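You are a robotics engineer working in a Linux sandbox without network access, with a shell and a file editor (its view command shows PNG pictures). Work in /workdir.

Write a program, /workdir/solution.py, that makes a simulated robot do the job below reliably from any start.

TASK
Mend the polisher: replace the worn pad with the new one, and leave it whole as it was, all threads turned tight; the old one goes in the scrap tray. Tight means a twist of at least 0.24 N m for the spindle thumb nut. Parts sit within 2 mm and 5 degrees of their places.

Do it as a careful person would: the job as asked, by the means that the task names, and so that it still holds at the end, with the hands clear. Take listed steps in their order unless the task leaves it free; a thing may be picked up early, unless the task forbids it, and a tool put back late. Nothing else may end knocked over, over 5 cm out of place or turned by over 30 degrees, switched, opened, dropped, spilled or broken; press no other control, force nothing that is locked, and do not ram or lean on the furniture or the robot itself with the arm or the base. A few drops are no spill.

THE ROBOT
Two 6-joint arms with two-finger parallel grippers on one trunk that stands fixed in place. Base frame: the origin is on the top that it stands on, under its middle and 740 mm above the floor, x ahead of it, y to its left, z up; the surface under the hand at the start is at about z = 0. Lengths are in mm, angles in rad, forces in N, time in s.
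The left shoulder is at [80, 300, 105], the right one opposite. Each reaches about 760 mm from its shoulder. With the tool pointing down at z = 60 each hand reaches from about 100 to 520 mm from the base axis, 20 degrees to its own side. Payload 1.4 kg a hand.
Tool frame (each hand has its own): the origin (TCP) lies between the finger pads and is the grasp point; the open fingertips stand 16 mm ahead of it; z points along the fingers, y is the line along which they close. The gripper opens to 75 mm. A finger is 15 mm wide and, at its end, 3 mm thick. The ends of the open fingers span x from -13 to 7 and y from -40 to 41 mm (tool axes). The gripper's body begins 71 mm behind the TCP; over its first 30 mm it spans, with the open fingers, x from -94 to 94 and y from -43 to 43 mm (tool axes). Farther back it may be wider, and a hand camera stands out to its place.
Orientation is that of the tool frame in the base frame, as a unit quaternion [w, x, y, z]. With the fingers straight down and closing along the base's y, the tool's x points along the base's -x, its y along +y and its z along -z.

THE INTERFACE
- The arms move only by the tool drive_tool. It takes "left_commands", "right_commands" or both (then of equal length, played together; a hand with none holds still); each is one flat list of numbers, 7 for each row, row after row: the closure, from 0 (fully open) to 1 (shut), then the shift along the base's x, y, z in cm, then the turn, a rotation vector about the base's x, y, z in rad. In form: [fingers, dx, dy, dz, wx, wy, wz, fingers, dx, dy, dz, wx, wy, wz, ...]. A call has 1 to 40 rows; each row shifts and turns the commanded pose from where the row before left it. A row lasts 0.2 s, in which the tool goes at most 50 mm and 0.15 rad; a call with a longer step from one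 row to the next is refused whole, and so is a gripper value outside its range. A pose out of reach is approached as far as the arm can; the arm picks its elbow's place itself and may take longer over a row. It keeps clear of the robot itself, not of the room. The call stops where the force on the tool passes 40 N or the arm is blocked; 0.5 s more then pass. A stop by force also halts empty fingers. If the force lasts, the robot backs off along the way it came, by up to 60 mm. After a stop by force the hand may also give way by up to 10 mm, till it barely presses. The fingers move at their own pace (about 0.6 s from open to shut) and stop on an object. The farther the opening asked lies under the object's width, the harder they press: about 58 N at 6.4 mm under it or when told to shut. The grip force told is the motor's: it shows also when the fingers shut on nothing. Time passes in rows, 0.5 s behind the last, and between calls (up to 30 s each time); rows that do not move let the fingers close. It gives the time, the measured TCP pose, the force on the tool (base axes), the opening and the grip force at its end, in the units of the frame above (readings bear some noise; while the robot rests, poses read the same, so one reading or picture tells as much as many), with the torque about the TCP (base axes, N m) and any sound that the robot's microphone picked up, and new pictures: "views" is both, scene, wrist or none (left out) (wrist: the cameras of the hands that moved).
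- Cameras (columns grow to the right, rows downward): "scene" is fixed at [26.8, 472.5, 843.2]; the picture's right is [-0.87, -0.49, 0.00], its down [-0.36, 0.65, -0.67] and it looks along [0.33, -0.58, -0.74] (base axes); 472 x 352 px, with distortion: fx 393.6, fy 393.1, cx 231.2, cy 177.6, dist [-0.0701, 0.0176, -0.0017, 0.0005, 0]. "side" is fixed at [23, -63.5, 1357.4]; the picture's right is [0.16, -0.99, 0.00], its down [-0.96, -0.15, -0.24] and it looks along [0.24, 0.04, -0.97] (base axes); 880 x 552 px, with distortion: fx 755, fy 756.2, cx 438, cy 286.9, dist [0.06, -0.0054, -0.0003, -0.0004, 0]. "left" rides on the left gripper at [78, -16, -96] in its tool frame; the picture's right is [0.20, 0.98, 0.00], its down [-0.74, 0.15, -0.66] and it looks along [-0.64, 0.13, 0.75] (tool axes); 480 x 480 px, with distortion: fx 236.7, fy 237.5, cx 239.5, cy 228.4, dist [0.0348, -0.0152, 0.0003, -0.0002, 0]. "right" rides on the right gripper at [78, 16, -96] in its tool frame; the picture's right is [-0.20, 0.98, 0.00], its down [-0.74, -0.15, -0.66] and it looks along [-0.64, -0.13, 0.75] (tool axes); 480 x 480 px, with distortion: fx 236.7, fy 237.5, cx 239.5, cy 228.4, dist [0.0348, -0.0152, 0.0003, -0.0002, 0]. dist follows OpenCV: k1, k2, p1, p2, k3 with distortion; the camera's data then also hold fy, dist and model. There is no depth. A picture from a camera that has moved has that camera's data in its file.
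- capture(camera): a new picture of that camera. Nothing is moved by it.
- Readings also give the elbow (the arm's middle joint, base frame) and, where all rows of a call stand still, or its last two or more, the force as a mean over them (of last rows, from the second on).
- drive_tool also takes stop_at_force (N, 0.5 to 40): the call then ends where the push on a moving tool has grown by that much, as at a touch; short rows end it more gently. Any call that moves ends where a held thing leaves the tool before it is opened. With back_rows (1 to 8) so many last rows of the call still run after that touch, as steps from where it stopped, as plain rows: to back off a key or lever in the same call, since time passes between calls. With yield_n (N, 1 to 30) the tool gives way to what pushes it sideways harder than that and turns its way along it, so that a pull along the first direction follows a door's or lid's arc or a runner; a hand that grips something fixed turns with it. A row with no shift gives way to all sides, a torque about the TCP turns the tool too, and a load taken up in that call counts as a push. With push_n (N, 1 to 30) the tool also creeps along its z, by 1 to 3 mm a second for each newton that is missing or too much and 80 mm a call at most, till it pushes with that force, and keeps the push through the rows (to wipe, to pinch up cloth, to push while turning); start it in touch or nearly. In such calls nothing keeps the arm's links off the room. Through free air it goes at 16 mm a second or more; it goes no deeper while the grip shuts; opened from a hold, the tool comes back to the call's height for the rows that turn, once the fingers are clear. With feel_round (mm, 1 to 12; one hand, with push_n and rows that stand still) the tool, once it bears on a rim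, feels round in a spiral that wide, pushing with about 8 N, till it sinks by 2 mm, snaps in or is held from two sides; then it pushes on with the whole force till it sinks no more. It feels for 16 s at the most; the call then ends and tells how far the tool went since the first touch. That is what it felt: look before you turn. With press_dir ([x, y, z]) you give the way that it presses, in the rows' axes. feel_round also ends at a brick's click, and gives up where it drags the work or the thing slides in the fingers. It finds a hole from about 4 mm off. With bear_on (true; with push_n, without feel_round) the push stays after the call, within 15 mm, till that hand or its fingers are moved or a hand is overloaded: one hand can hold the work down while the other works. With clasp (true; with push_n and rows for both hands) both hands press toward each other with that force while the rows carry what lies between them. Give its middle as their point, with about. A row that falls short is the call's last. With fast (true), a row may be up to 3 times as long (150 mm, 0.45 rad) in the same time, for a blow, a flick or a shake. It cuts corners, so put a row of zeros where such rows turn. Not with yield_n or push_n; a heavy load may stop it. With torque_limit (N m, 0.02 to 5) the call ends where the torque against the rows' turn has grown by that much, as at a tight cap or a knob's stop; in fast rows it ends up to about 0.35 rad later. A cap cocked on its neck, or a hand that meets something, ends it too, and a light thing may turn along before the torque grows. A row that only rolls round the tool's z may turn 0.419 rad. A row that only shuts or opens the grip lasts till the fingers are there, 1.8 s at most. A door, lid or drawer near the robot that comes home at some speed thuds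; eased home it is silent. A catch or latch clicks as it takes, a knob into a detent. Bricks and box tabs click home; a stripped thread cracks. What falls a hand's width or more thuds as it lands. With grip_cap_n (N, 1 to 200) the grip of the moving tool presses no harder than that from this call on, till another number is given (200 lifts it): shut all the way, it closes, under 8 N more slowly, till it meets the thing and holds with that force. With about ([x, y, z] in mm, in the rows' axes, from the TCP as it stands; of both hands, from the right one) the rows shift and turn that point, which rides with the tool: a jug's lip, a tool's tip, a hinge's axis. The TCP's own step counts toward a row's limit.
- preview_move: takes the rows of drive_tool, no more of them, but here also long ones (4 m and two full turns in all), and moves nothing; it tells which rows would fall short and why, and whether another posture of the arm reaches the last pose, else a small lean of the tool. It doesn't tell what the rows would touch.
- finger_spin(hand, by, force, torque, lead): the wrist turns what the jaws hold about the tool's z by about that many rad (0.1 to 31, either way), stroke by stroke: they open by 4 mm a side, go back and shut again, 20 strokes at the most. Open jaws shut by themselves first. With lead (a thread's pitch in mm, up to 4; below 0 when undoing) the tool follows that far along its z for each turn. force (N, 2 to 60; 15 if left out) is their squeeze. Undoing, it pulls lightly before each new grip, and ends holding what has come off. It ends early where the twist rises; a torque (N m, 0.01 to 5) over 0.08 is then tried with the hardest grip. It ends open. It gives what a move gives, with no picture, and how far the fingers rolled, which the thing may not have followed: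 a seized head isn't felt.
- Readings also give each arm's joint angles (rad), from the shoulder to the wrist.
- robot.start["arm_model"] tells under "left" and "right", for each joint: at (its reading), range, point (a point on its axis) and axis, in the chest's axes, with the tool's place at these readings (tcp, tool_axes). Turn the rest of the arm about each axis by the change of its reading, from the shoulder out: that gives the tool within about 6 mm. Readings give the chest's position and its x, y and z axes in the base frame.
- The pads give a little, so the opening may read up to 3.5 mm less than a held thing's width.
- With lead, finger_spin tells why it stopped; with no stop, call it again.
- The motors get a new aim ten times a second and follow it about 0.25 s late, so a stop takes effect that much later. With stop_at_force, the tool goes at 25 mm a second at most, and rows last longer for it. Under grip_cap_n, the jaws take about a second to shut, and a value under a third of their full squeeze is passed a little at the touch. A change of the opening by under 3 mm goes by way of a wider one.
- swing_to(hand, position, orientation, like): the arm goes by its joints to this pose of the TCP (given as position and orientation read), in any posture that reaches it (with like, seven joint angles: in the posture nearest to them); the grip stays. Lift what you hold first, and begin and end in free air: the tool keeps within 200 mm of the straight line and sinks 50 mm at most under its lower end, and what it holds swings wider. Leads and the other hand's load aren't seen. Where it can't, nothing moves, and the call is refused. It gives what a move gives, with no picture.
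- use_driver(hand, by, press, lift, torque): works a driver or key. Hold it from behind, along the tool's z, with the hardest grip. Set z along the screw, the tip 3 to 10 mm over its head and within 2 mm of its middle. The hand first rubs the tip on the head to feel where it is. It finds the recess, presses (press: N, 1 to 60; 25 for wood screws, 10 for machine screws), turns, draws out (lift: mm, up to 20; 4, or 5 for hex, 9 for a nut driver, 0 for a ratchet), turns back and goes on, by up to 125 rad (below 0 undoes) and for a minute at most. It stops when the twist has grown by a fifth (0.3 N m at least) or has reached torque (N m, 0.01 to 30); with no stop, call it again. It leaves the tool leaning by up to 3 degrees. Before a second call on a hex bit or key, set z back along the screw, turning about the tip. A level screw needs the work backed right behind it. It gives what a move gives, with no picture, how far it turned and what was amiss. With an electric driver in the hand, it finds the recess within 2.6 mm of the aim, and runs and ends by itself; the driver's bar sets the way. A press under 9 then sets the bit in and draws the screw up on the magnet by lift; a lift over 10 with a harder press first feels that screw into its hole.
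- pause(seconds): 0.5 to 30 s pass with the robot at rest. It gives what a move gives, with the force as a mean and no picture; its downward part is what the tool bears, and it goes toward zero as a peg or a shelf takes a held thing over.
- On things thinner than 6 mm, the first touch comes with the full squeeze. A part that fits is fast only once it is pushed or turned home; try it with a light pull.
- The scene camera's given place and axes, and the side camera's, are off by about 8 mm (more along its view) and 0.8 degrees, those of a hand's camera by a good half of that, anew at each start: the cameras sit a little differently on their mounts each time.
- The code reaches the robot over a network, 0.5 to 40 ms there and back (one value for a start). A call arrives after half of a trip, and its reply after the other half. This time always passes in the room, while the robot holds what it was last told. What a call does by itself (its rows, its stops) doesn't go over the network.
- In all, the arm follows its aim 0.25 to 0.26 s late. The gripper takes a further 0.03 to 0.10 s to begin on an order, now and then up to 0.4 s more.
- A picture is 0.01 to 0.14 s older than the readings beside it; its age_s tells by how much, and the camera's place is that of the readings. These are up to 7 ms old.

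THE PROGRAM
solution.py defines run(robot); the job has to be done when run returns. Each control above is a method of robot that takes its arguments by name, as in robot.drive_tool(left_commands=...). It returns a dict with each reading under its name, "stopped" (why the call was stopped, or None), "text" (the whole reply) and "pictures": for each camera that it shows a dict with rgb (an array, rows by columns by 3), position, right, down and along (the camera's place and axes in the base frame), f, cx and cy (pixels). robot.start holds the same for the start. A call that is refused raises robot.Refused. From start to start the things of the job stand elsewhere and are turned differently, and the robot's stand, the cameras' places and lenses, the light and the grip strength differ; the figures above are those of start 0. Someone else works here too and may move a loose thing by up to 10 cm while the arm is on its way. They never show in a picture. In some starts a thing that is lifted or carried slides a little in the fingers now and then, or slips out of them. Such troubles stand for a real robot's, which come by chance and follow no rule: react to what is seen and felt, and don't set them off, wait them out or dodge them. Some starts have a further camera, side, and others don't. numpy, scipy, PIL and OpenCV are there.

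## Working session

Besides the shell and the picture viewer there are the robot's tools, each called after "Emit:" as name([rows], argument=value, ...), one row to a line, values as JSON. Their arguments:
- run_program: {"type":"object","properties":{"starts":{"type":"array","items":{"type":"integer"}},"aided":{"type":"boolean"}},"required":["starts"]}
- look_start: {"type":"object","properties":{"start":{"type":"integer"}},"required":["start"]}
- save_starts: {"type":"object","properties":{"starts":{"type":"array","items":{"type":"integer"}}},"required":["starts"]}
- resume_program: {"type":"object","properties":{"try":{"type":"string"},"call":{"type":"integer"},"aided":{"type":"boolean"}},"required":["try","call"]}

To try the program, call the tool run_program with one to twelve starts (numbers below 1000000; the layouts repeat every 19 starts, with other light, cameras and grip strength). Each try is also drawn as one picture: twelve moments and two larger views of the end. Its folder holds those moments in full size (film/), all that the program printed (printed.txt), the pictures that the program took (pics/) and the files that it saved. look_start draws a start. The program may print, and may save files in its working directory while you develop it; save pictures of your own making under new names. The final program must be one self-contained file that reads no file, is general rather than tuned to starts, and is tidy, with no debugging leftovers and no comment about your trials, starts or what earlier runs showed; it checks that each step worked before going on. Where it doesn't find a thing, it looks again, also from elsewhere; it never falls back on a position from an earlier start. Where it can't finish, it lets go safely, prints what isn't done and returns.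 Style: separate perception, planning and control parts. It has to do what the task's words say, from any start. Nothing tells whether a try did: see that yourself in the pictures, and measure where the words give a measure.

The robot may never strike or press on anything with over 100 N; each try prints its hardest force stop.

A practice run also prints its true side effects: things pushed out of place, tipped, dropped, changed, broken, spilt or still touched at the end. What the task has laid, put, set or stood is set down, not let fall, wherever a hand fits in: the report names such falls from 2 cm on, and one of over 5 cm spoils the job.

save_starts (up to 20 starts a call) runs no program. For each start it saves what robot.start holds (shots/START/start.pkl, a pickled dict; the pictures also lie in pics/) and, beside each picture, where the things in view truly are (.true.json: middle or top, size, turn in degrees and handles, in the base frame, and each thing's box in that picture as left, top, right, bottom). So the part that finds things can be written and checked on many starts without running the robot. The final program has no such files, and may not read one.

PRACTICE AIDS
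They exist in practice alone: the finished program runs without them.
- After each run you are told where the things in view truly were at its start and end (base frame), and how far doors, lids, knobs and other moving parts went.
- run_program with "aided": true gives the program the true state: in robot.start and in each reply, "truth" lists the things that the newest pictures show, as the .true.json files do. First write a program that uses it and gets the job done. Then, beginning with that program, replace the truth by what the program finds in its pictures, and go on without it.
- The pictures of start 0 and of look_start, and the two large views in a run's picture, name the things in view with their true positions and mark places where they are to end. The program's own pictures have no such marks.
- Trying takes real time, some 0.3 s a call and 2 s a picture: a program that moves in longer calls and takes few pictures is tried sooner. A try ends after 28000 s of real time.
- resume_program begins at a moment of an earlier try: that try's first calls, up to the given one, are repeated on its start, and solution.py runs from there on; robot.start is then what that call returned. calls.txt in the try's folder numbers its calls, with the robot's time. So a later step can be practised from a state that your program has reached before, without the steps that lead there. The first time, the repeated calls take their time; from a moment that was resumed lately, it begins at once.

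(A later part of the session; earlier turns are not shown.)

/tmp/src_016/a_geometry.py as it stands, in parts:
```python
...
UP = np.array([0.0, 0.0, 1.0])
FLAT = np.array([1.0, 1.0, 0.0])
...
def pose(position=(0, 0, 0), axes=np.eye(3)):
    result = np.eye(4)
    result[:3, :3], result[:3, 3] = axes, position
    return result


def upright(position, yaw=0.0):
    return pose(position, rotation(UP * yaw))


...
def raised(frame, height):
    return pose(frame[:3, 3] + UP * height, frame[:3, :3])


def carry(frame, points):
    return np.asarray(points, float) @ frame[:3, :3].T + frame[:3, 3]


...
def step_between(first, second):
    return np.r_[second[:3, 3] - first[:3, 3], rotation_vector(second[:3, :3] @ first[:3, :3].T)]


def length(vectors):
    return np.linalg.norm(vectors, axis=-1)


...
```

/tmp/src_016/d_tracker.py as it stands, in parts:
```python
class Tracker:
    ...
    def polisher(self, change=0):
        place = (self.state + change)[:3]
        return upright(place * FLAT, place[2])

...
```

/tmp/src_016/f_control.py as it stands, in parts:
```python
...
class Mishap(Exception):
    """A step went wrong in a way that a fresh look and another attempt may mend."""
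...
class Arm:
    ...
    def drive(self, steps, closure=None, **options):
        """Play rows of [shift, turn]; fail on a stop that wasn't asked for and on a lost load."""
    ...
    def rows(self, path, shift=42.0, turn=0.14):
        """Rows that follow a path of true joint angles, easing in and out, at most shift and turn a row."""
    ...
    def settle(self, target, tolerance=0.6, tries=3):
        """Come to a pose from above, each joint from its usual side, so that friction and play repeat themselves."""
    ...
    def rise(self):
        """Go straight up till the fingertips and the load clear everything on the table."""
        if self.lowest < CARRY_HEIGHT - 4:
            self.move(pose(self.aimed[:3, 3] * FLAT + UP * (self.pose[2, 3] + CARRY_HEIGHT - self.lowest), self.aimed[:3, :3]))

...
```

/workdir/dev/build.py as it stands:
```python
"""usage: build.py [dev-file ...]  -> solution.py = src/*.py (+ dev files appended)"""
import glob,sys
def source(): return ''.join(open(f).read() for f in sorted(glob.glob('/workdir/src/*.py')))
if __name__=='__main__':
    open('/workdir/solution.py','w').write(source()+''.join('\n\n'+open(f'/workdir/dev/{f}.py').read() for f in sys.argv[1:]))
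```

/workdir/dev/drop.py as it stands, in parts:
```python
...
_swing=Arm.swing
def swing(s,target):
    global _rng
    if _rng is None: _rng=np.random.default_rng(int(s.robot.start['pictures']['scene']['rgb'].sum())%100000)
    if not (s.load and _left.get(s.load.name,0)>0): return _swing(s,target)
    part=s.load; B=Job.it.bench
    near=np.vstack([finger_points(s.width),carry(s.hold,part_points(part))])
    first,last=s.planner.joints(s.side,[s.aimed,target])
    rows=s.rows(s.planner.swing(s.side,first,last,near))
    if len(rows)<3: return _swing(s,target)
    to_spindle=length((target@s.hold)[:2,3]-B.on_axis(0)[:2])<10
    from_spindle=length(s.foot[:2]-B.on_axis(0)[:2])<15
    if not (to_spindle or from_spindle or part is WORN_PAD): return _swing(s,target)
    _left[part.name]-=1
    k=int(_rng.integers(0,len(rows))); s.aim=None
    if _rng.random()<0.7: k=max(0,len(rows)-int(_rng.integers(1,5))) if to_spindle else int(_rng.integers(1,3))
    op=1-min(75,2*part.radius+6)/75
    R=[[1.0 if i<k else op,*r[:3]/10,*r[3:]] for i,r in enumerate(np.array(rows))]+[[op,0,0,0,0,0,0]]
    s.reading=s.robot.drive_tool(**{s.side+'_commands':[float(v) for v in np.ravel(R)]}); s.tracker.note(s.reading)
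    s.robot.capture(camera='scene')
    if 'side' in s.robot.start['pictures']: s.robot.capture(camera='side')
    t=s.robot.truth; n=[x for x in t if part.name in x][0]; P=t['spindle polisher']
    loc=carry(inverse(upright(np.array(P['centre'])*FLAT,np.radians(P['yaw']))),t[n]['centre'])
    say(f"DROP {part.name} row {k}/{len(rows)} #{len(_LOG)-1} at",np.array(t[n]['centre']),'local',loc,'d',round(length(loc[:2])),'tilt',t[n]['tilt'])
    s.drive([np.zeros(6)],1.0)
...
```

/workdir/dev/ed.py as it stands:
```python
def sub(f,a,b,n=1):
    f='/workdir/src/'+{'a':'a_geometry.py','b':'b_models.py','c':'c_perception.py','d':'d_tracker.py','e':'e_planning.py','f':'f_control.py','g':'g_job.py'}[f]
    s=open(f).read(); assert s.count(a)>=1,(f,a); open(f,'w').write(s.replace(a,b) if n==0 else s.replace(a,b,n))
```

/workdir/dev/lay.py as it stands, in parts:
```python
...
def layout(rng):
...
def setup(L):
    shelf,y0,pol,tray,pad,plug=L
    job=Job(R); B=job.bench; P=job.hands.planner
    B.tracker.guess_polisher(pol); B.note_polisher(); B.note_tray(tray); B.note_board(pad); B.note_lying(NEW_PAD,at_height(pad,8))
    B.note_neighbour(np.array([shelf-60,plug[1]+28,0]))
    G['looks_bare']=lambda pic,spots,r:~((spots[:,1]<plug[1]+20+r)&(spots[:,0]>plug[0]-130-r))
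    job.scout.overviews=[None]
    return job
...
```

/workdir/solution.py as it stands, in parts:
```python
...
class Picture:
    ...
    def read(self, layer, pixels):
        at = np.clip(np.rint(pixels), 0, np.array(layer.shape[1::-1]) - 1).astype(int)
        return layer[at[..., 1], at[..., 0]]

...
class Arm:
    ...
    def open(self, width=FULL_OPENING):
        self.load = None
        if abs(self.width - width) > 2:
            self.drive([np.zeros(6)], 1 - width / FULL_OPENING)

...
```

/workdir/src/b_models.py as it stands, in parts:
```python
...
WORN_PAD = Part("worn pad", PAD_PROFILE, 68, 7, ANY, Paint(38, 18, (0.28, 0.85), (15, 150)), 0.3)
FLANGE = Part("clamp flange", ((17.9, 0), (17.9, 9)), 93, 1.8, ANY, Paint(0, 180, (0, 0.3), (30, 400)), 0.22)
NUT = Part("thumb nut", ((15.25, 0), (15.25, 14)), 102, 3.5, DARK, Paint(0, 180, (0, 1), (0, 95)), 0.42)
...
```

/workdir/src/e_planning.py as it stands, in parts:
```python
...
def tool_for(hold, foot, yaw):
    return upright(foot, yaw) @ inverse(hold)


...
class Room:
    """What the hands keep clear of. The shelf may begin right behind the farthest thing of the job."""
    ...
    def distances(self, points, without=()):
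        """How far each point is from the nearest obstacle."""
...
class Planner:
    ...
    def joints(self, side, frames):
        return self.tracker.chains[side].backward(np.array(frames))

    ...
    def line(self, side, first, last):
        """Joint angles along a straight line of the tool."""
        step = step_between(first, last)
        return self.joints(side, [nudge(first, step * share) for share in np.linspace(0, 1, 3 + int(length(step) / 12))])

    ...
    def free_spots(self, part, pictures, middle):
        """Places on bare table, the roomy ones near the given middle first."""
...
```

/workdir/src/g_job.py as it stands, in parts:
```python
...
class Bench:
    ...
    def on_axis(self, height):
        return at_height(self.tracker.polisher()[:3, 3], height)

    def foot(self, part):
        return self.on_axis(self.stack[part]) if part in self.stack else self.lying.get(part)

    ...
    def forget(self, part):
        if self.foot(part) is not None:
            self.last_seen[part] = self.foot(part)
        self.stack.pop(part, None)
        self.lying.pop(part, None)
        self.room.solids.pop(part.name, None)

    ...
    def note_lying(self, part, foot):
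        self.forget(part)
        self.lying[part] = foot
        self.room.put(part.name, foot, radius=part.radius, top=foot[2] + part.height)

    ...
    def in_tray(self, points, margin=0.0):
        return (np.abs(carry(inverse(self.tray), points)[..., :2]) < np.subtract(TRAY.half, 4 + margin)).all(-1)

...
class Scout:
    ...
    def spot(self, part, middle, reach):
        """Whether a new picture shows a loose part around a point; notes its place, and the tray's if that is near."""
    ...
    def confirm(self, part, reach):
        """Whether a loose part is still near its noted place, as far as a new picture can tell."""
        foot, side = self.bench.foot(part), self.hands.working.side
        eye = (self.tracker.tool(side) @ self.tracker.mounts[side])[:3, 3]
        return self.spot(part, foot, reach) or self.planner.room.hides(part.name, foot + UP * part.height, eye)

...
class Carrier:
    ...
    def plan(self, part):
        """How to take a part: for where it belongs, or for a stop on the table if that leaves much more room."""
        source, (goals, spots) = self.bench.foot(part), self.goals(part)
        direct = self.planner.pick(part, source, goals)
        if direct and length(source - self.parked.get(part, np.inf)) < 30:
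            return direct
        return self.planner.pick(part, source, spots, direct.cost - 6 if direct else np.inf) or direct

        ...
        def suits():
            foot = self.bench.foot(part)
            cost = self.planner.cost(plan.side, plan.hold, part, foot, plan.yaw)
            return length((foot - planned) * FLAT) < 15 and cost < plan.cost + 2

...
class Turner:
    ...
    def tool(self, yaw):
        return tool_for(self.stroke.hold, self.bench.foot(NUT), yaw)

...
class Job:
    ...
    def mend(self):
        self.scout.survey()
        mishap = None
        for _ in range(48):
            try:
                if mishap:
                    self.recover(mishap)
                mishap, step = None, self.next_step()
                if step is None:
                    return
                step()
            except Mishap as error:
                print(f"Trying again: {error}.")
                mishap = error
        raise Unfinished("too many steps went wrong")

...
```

```bash
cd /workdir; python - <<'E'
import sys; sys.path.insert(0,'dev')
from ed import sub
sub('f','''class Astray(Mishap):''','''class Blocked(Mishap):
    """A hand has met something on its way."""


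class Astray(Mishap):''')
sub('f','''                raise Mishap(f"the {self.side} arm was stopped: {self.reading['stopped']}")''','''                raise Blocked(f"the {self.side} arm was stopped ({self.reading['stopped']})")''')
sub('f','''    RUN_UP = np.array([0.018, -0.02, -0.035, 0.035, 0.035, 0.035])
''','')
sub('f','''        """Come to a pose from above, each joint from its usual side, so that friction and play repeat themselves."""
        for _ in range(tries):
            first, last = self.planner.joints(self.side, [self.aimed, target])
            self.aim = None
            over = last + self.RUN_UP
            self.drive(self.rows(np.linspace(first, over, 5)) + self.rows(np.linspace(over, last, 3), 9.0))
            if self.pose[2, 3] - target[2, 3] > 7:
                self.aim = target
                raise Mishap(f"something is in the way of the {self.side} hand")
''','''        """Come to a pose from above, again and again till the hand is near enough."""
        for _ in range(tries):
            way_there, last_bit = self.planner.run_up(self.side, self.aimed, target)
            self.aim = None
            self.drive(self.rows(way_there, 28.0) + self.rows(last_bit, 9.0))
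            if self.pose[2, 3] - target[2, 3] > 7:
                self.aim = target
                raise Blocked(f"something is in the way of the {self.side} hand")
''')
sub('e','''BENCH_MIDDLE =''','''RUN_UP = np.array([0.018, -0.02, -0.035, 0.035, 0.035, 0.035])
BENCH_MIDDLE =''')
sub('e','''    def swing(self, side, first, last, near_points):''','''    def run_up(self, side, first, last):
        """Joint angles up to a place just above a pose, and from there down to it.

        At the spindle each joint comes from its usual side, so that friction and play repeat themselves.
        Elsewhere the hand comes straight down, as room may be short.
        """
        if self.at_spindle(last[:3, 3]):
            start, end = self.joints(side, [first, last])
            return np.linspace(start, end + RUN_UP, 5), np.linspace(end + RUN_UP, end, 3)
        high, low = raised(last, max(first[2, 3] - last[2, 3], 12)), raised(last, 12)
        return np.vstack([self.line(side, first, high), self.line(side, high, low)]), self.line(side, low, last)

    def swing(self, side, first, last, near_points):''')
sub('e','''        if length((foot - self.tracker.polisher()[:3, 3])[:2]) < 30:
            return part.name, "stack"
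''','''        if self.at_spindle(foot):
            return part.name, "stack"
''')
sub('e','''    def touched(self, part, foot):''','''    def at_spindle(self, point):
        return length((point - self.tracker.polisher()[:3, 3]) * FLAT) < 25

    def touched(self, part, foot):''')
sub('e','''        self.room = Room({side: chain.base for side, chain in tracker.chains.items()})
''','''        self.room = Room({side: chain.base for side, chain in tracker.chains.items()})
        self.barred = []

    def bar(self, tool):
        """Keep a hand from coming down like this again."""
        if not self.at_spindle(tool[:3, 3]):
            self.barred.append(tool)

    def is_barred(self, tool):
        steps = (step_between(tool, other) for other in self.barred)
        return any(length(step[:2]) < 18 and length(step[3:]) < 0.28 for step in steps)
''')
sub('e','''        able = slack > 0.02
''','''        able = (slack > 0.02) & [not self.is_barred(tool_for(hold, foot, yaw)) for yaw in yaws]
''')
sub('g','''        arm = self.hands.working
        if not arm.load and arm.closure == 1:''','''        arm = self.hands.working
        if isinstance(mishap, Blocked):
            arm.planner.bar(arm.pose)
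        if not arm.load and arm.closure == 1:''')
sub('g','''        seen = self.scout.spot(part, planned, 125)
        if seen and suits():
            arm.settle(raised(tool_for(plan.hold, self.bench.foot(part), plan.yaw), part.height + 6), tries=1)
            if not self.scout.spot(part, planned, 60):
                arm.rise()
                seen = self.scout.spot(part, planned, 125)
''','''        seen = self.scout.confirm(part, 125)
        if seen and suits():
            arm.settle(raised(tool_for(plan.hold, self.bench.foot(part), plan.yaw), part.height + 6), tries=1)
            if not self.scout.confirm(part, 60):
                arm.rise()
                seen = self.scout.confirm(part, 125)
''')
E
cat dev/lay.py
```

```text
"""offline: does the planner find a whole plan on made-up layouts? lay.py first last"""
import sys,pickle; sys.path.insert(0,'/workdir/dev')
import build, numpy as np
np.set_printoptions(precision=0,suppress=True,linewidth=200)
G={}; exec(build.source(),G); globals().update({k:v for k,v in G.items() if not k.startswith('__')})
class R:
    start=pickle.load(open('/workdir/shots/0/start.pkl','rb'))
def layout(rng):
    while True:
        shelf=rng.choice([345,395,395,445,495,545]); y0=rng.choice([-100,-50,0,0,50,100])
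        tray=np.array([shelf-80,160+y0,0.]) 
        if rng.random()<.2: tray=np.array([rng.uniform(200,shelf-65),y0+rng.uniform(-60,200),rng.uniform(-1.5,1.5)])
        pol=np.array([rng.uniform(145,min(410,shelf-70)),y0+rng.uniform(-60,70) if rng.random()<.85 else y0+rng.uniform(-100,200),rng.uniform(-.8,.8)])
        a=rng.uniform(-2.3,-.65); pad=pol*FLAT+rng.uniform(145,200)*np.array([np.cos(a),np.sin(a),0])
        plug=np.array([shelf-165,-290+y0,0])
        if length((tray-pol)[:2])<150 or length((tray-pad)[:2])<140 or length(pad-[shelf-60,plug[1]+28,0])<112 or length(pol*FLAT-[shelf-60,plug[1]+28,0])<150 or not 135<pad[0]<shelf-75 or pad[1]<plug[1]+75 or length(pad-[80,-300,0])<130: continue
        return shelf,y0,pol,tray,pad,plug
def setup(L):
    shelf,y0,pol,tray,pad,plug=L
    job=Job(R); B=job.bench; P=job.hands.planner
    B.tracker.guess_polisher(pol); B.note_polisher(); B.note_tray(tray); B.note_board(pad); B.note_lying(NEW_PAD,at_height(pad,8))
    B.note_neighbour(np.array([shelf-60,plug[1]+28,0]))
    G['looks_bare']=lambda pic,spots,r:~((spots[:,1]<plug[1]+20+r)&(spots[:,0]>plug[0]-130-r))
    job.scout.overviews=[None]
    return job
def trial(L):
    job=setup(L); B=job.bench; P=job.hands.planner; C=job.carrier; notes=[]; worst=0
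    for s in SIDES:
        n=sum(P.viewpoint(s,B.on_axis(0),t) is not None for t in (0,.5,-.5,.25,-.25))
        if n<2: notes.append(f'VIEW {s} {n}')
    st=P.stroke(P.free_spots(NUT,[None],B.on_axis(0)))
    if st is None: return 'NO STROKE',notes
    notes.append(f'stroke {np.ptp(st.yaws):.1f}')
    def deliver(part,side,hold):
        B.forget(part); goals,spots=C.goals(part)
        for places in (goals,spots):
            c,foot,yaw=P.best_goal(side,hold,part,places)
            if c<np.inf:
                (B.note_stacked(part,foot[2]) if foot[2]>60 else B.note_lying(part,foot)); C.parked[part]=foot; notes.append(f'>{foot[2]:.0f}:{c:.1f}'); return True
    B.nut_threaded=False
    if not deliver(NUT,st.side,st.hold): return 'NO NUT SPOT',notes
    for _ in range(12):
        step=job.next_step()
        if not hasattr(step,'args'): return 'ok',notes
        part=step.args[0]; plan=C.plan(part) if hasattr(C,'plan') else None
        if not hasattr(C,'plan'):
            goals,spots=C.goals(part)
            plan=P.pick(part,B.foot(part),goals,np.inf if part in B.lying else CRAMPED) or P.pick(part,B.foot(part),spots)
        if plan is None: return 'NO PICK '+part.name,notes
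        notes.append(f'{part.name[:3]}{plan.side[0]}{plan.cost:.1f}'+('CRAMP' if plan.cost>CRAMPED else ''))
        if not deliver(part,plan.side,plan.hold): return 'NO GOAL '+part.name,notes
    return 'LOOP',notes
if __name__=='__main__':
  for i in range(int(sys.argv[1]),int(sys.argv[2])):
    L=layout(np.random.default_rng(i)); r,notes=trial(L); t=' '.join(notes)
    bad=r!='ok' or 'CRAMP' in t or 'VIEW' in t or float(notes[0].split()[1])<1.2
    print(i,r,*( (L[0],L[2][:2],round(L[2][2],1),L[3][:2],L[4][:2],t) if bad else ()),flush=True)
```

```bash
cd /workdir; python - <<'E'
import sys; sys.path.insert(0,'dev')
from ed import sub
sub('g','''            return partial(self.carrier.pick, WORN_PAD)
''','''            strays = [part for part, foot in bench.lying.items() if bench.in_tray(foot)]
            return partial(self.carrier.pick, (strays or [WORN_PAD])[0])
''')
sub('g','''        if abs(arm.lowest - foot[2]) > 9:
            raise Mishap(''','''        if abs(arm.lowest - foot[2]) > 9:
            raise Blocked(''')
E
export OMP_NUM_THREADS=1 OPENBLAS_NUM_THREADS=1; (python dev/lay.py 0 30 > /tmp/l1.txt &); python dev/lay.py 30 60 > /tmp/l2.txt; sleep 10; cat /tmp/l1.txt /tmp/l2.txt | awk '{print $2}' | sort | uniq -c; cat /tmp/l1.txt /tmp/l2.txt | awk 'NF>2' | cut -c1-220
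cat > /tmp/q.py <<'E'
import sys; sys.path.insert(0,'/workdir/dev')
from lay import *
# flange lying flat next to the housing: how often is there a pick?
res=[]
for i in range(int(sys.argv[1]),int(sys.argv[2])):
    rng=np.random.default_rng(i); L=layout(rng); job=setup(L); B=job.bench; P=job.hands.planner; C=job.carrier
    B.nut_threaded=False; B.note_lying(NUT,P.free_spots(NUT,[None],B.on_axis(0))[0]); B.forget(FLANGE)
    for k in range(4):
        a=rng.integers(4)*np.pi/2; gap=rng.uniform(0,20)
        foot=carry(B.tracker.polisher()@upright((0,0,0),a),(65+18+gap,rng.uniform(-65,65),0))
        if P.room.distances(foot+UP*5,('polisher','switch'))<18: continue
        B.note_lying(FLANGE,foot); plan=C.plan(FLANGE); B.forget(FLANGE)
        print(i,round(gap),foot-B.on_axis(0),L[2][:2],'none' if plan is None else 'cramped' if plan.cost>10 else 'ok',flush=True)
E
(python /tmp/q.py 0 20 > /tmp/l1.txt &); python /tmp/q.py 20 40 > /tmp/l2.txt; sleep 15;  cat /tmp/l1.txt /tmp/l2.txt | awk '{print $NF}' | sort | uniq -c; cat /tmp/l1.txt /tmp/l2.txt | grep none
```

```text
     60 ok
     16 cramped
     42 none
     69 ok
0 0 [-37. -88.   0.] [156.  46.] none
1 1 [-87. -22.   0.] [171.  -6.] none
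1 11 [-90.  33.   0.] [171.  -6.] none
3 8 [ 64. -66.   0.] [362.  39.] none
4 10 [-71. -60.   0.] [192. 132.] none
4 19 [-52.  90.   0.] [192. 132.] none
4 10 [59. 75.  0.] [192. 132.] none
5 20 [105.   0.   0.] [282.  -3.] none
5 5 [ 85. -25.   0.] [282.  -3.] none
7 9 [91. 31.  0.] [351. -21.] none
7 6 [ 23. -91.   0.] [351. -21.] none
7 10 [ 58. -73.   0.] [351. -21.] none
8 5 [ 80. -56.   0.] [229.   3.] none
8 5 [89. -4.  0.] [229.   3.] none
11 11 [ 87. -35.   0.] [243. 126.] none
11 7 [ 88. -21.   0.] [243. 126.] none
12 8 [-80.  44.   0.] [189. -65.] none
14 6 [84. 28.  0.] [343.  24.] none
17 0 [-87.   3.   0.] [247.  26.] none
19 9 [-89. -24.   0.] [208. -20.] none
21 7 [ 77. -47.   0.] [197. 169.] none
21 5 [-77.  43.   0.] [197. 169.] none
22 12 [-94. -14.   0.] [188. 107.] none
23 14 [98.  9.  0.] [199.  -2.] none
24 2 [ 84. -13.   0.] [245. -76.] none
25 6 [ 89. -12.   0.] [182.  12.] none
25 4 [86. 30.  0.] [182.  12.] none
25 2 [-85.  32.   0.] [182.  12.] none
26 7 [-85. -67.   0.] [163.  46.] none
27 10 [-90. -39.   0.] [163.  89.] none
28 6 [101.  37.   0.] [288. -91.] none
28 18 [  33. -113.    0.] [288. -91.] none
30 2 [-84.  48.   0.] [187.  -9.] none
31 3 [-89.   5.   0.] [201.  53.] none
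33 11 [84. 45.  0.] [368.  57.] none
33 3 [72. 57.  0.] [368.  57.] none
34 12 [-68.  91.   0.] [228. 122.] none
35 5 [107.   6.   0.] [277. -72.] none
35 15 [ 74. -68.   0.] [277. -72.] none
37 2 [89. 38.  0.] [154.  31.] none
37 6 [91. 20.  0.] [154.  31.] none
38 3 [-80. -34.   0.] [181.  36.] none
```

```bash
cd /workdir; sed -i "s/^_DROP=.*/_DROP=globals().get('_DROP',{'clamp flange':3,'thumb nut':1,'new pad':1,'worn pad':1})/" dev/drop.py; python - <<'E'
s=open('/workdir/dev/drop.py').read()
s=s.replace("if not (to_spindle or from_spindle or part is WORN_PAD): return _swing(s,target)","if not (to_spindle or from_spindle or part is WORN_PAD): return _swing(s,target)\n    if part is not FLANGE and _rng.random()<0.35: return _swing(s,target)")
open('/workdir/dev/drop.py','w').write(s)
E
python dev/build.py spy drop; sed -i 's/for _ in range(48):/for _ in range(70):/' solution.py; python -c "import ast;ast.parse(open('solution.py').read())"
```

```text
(no output)
```

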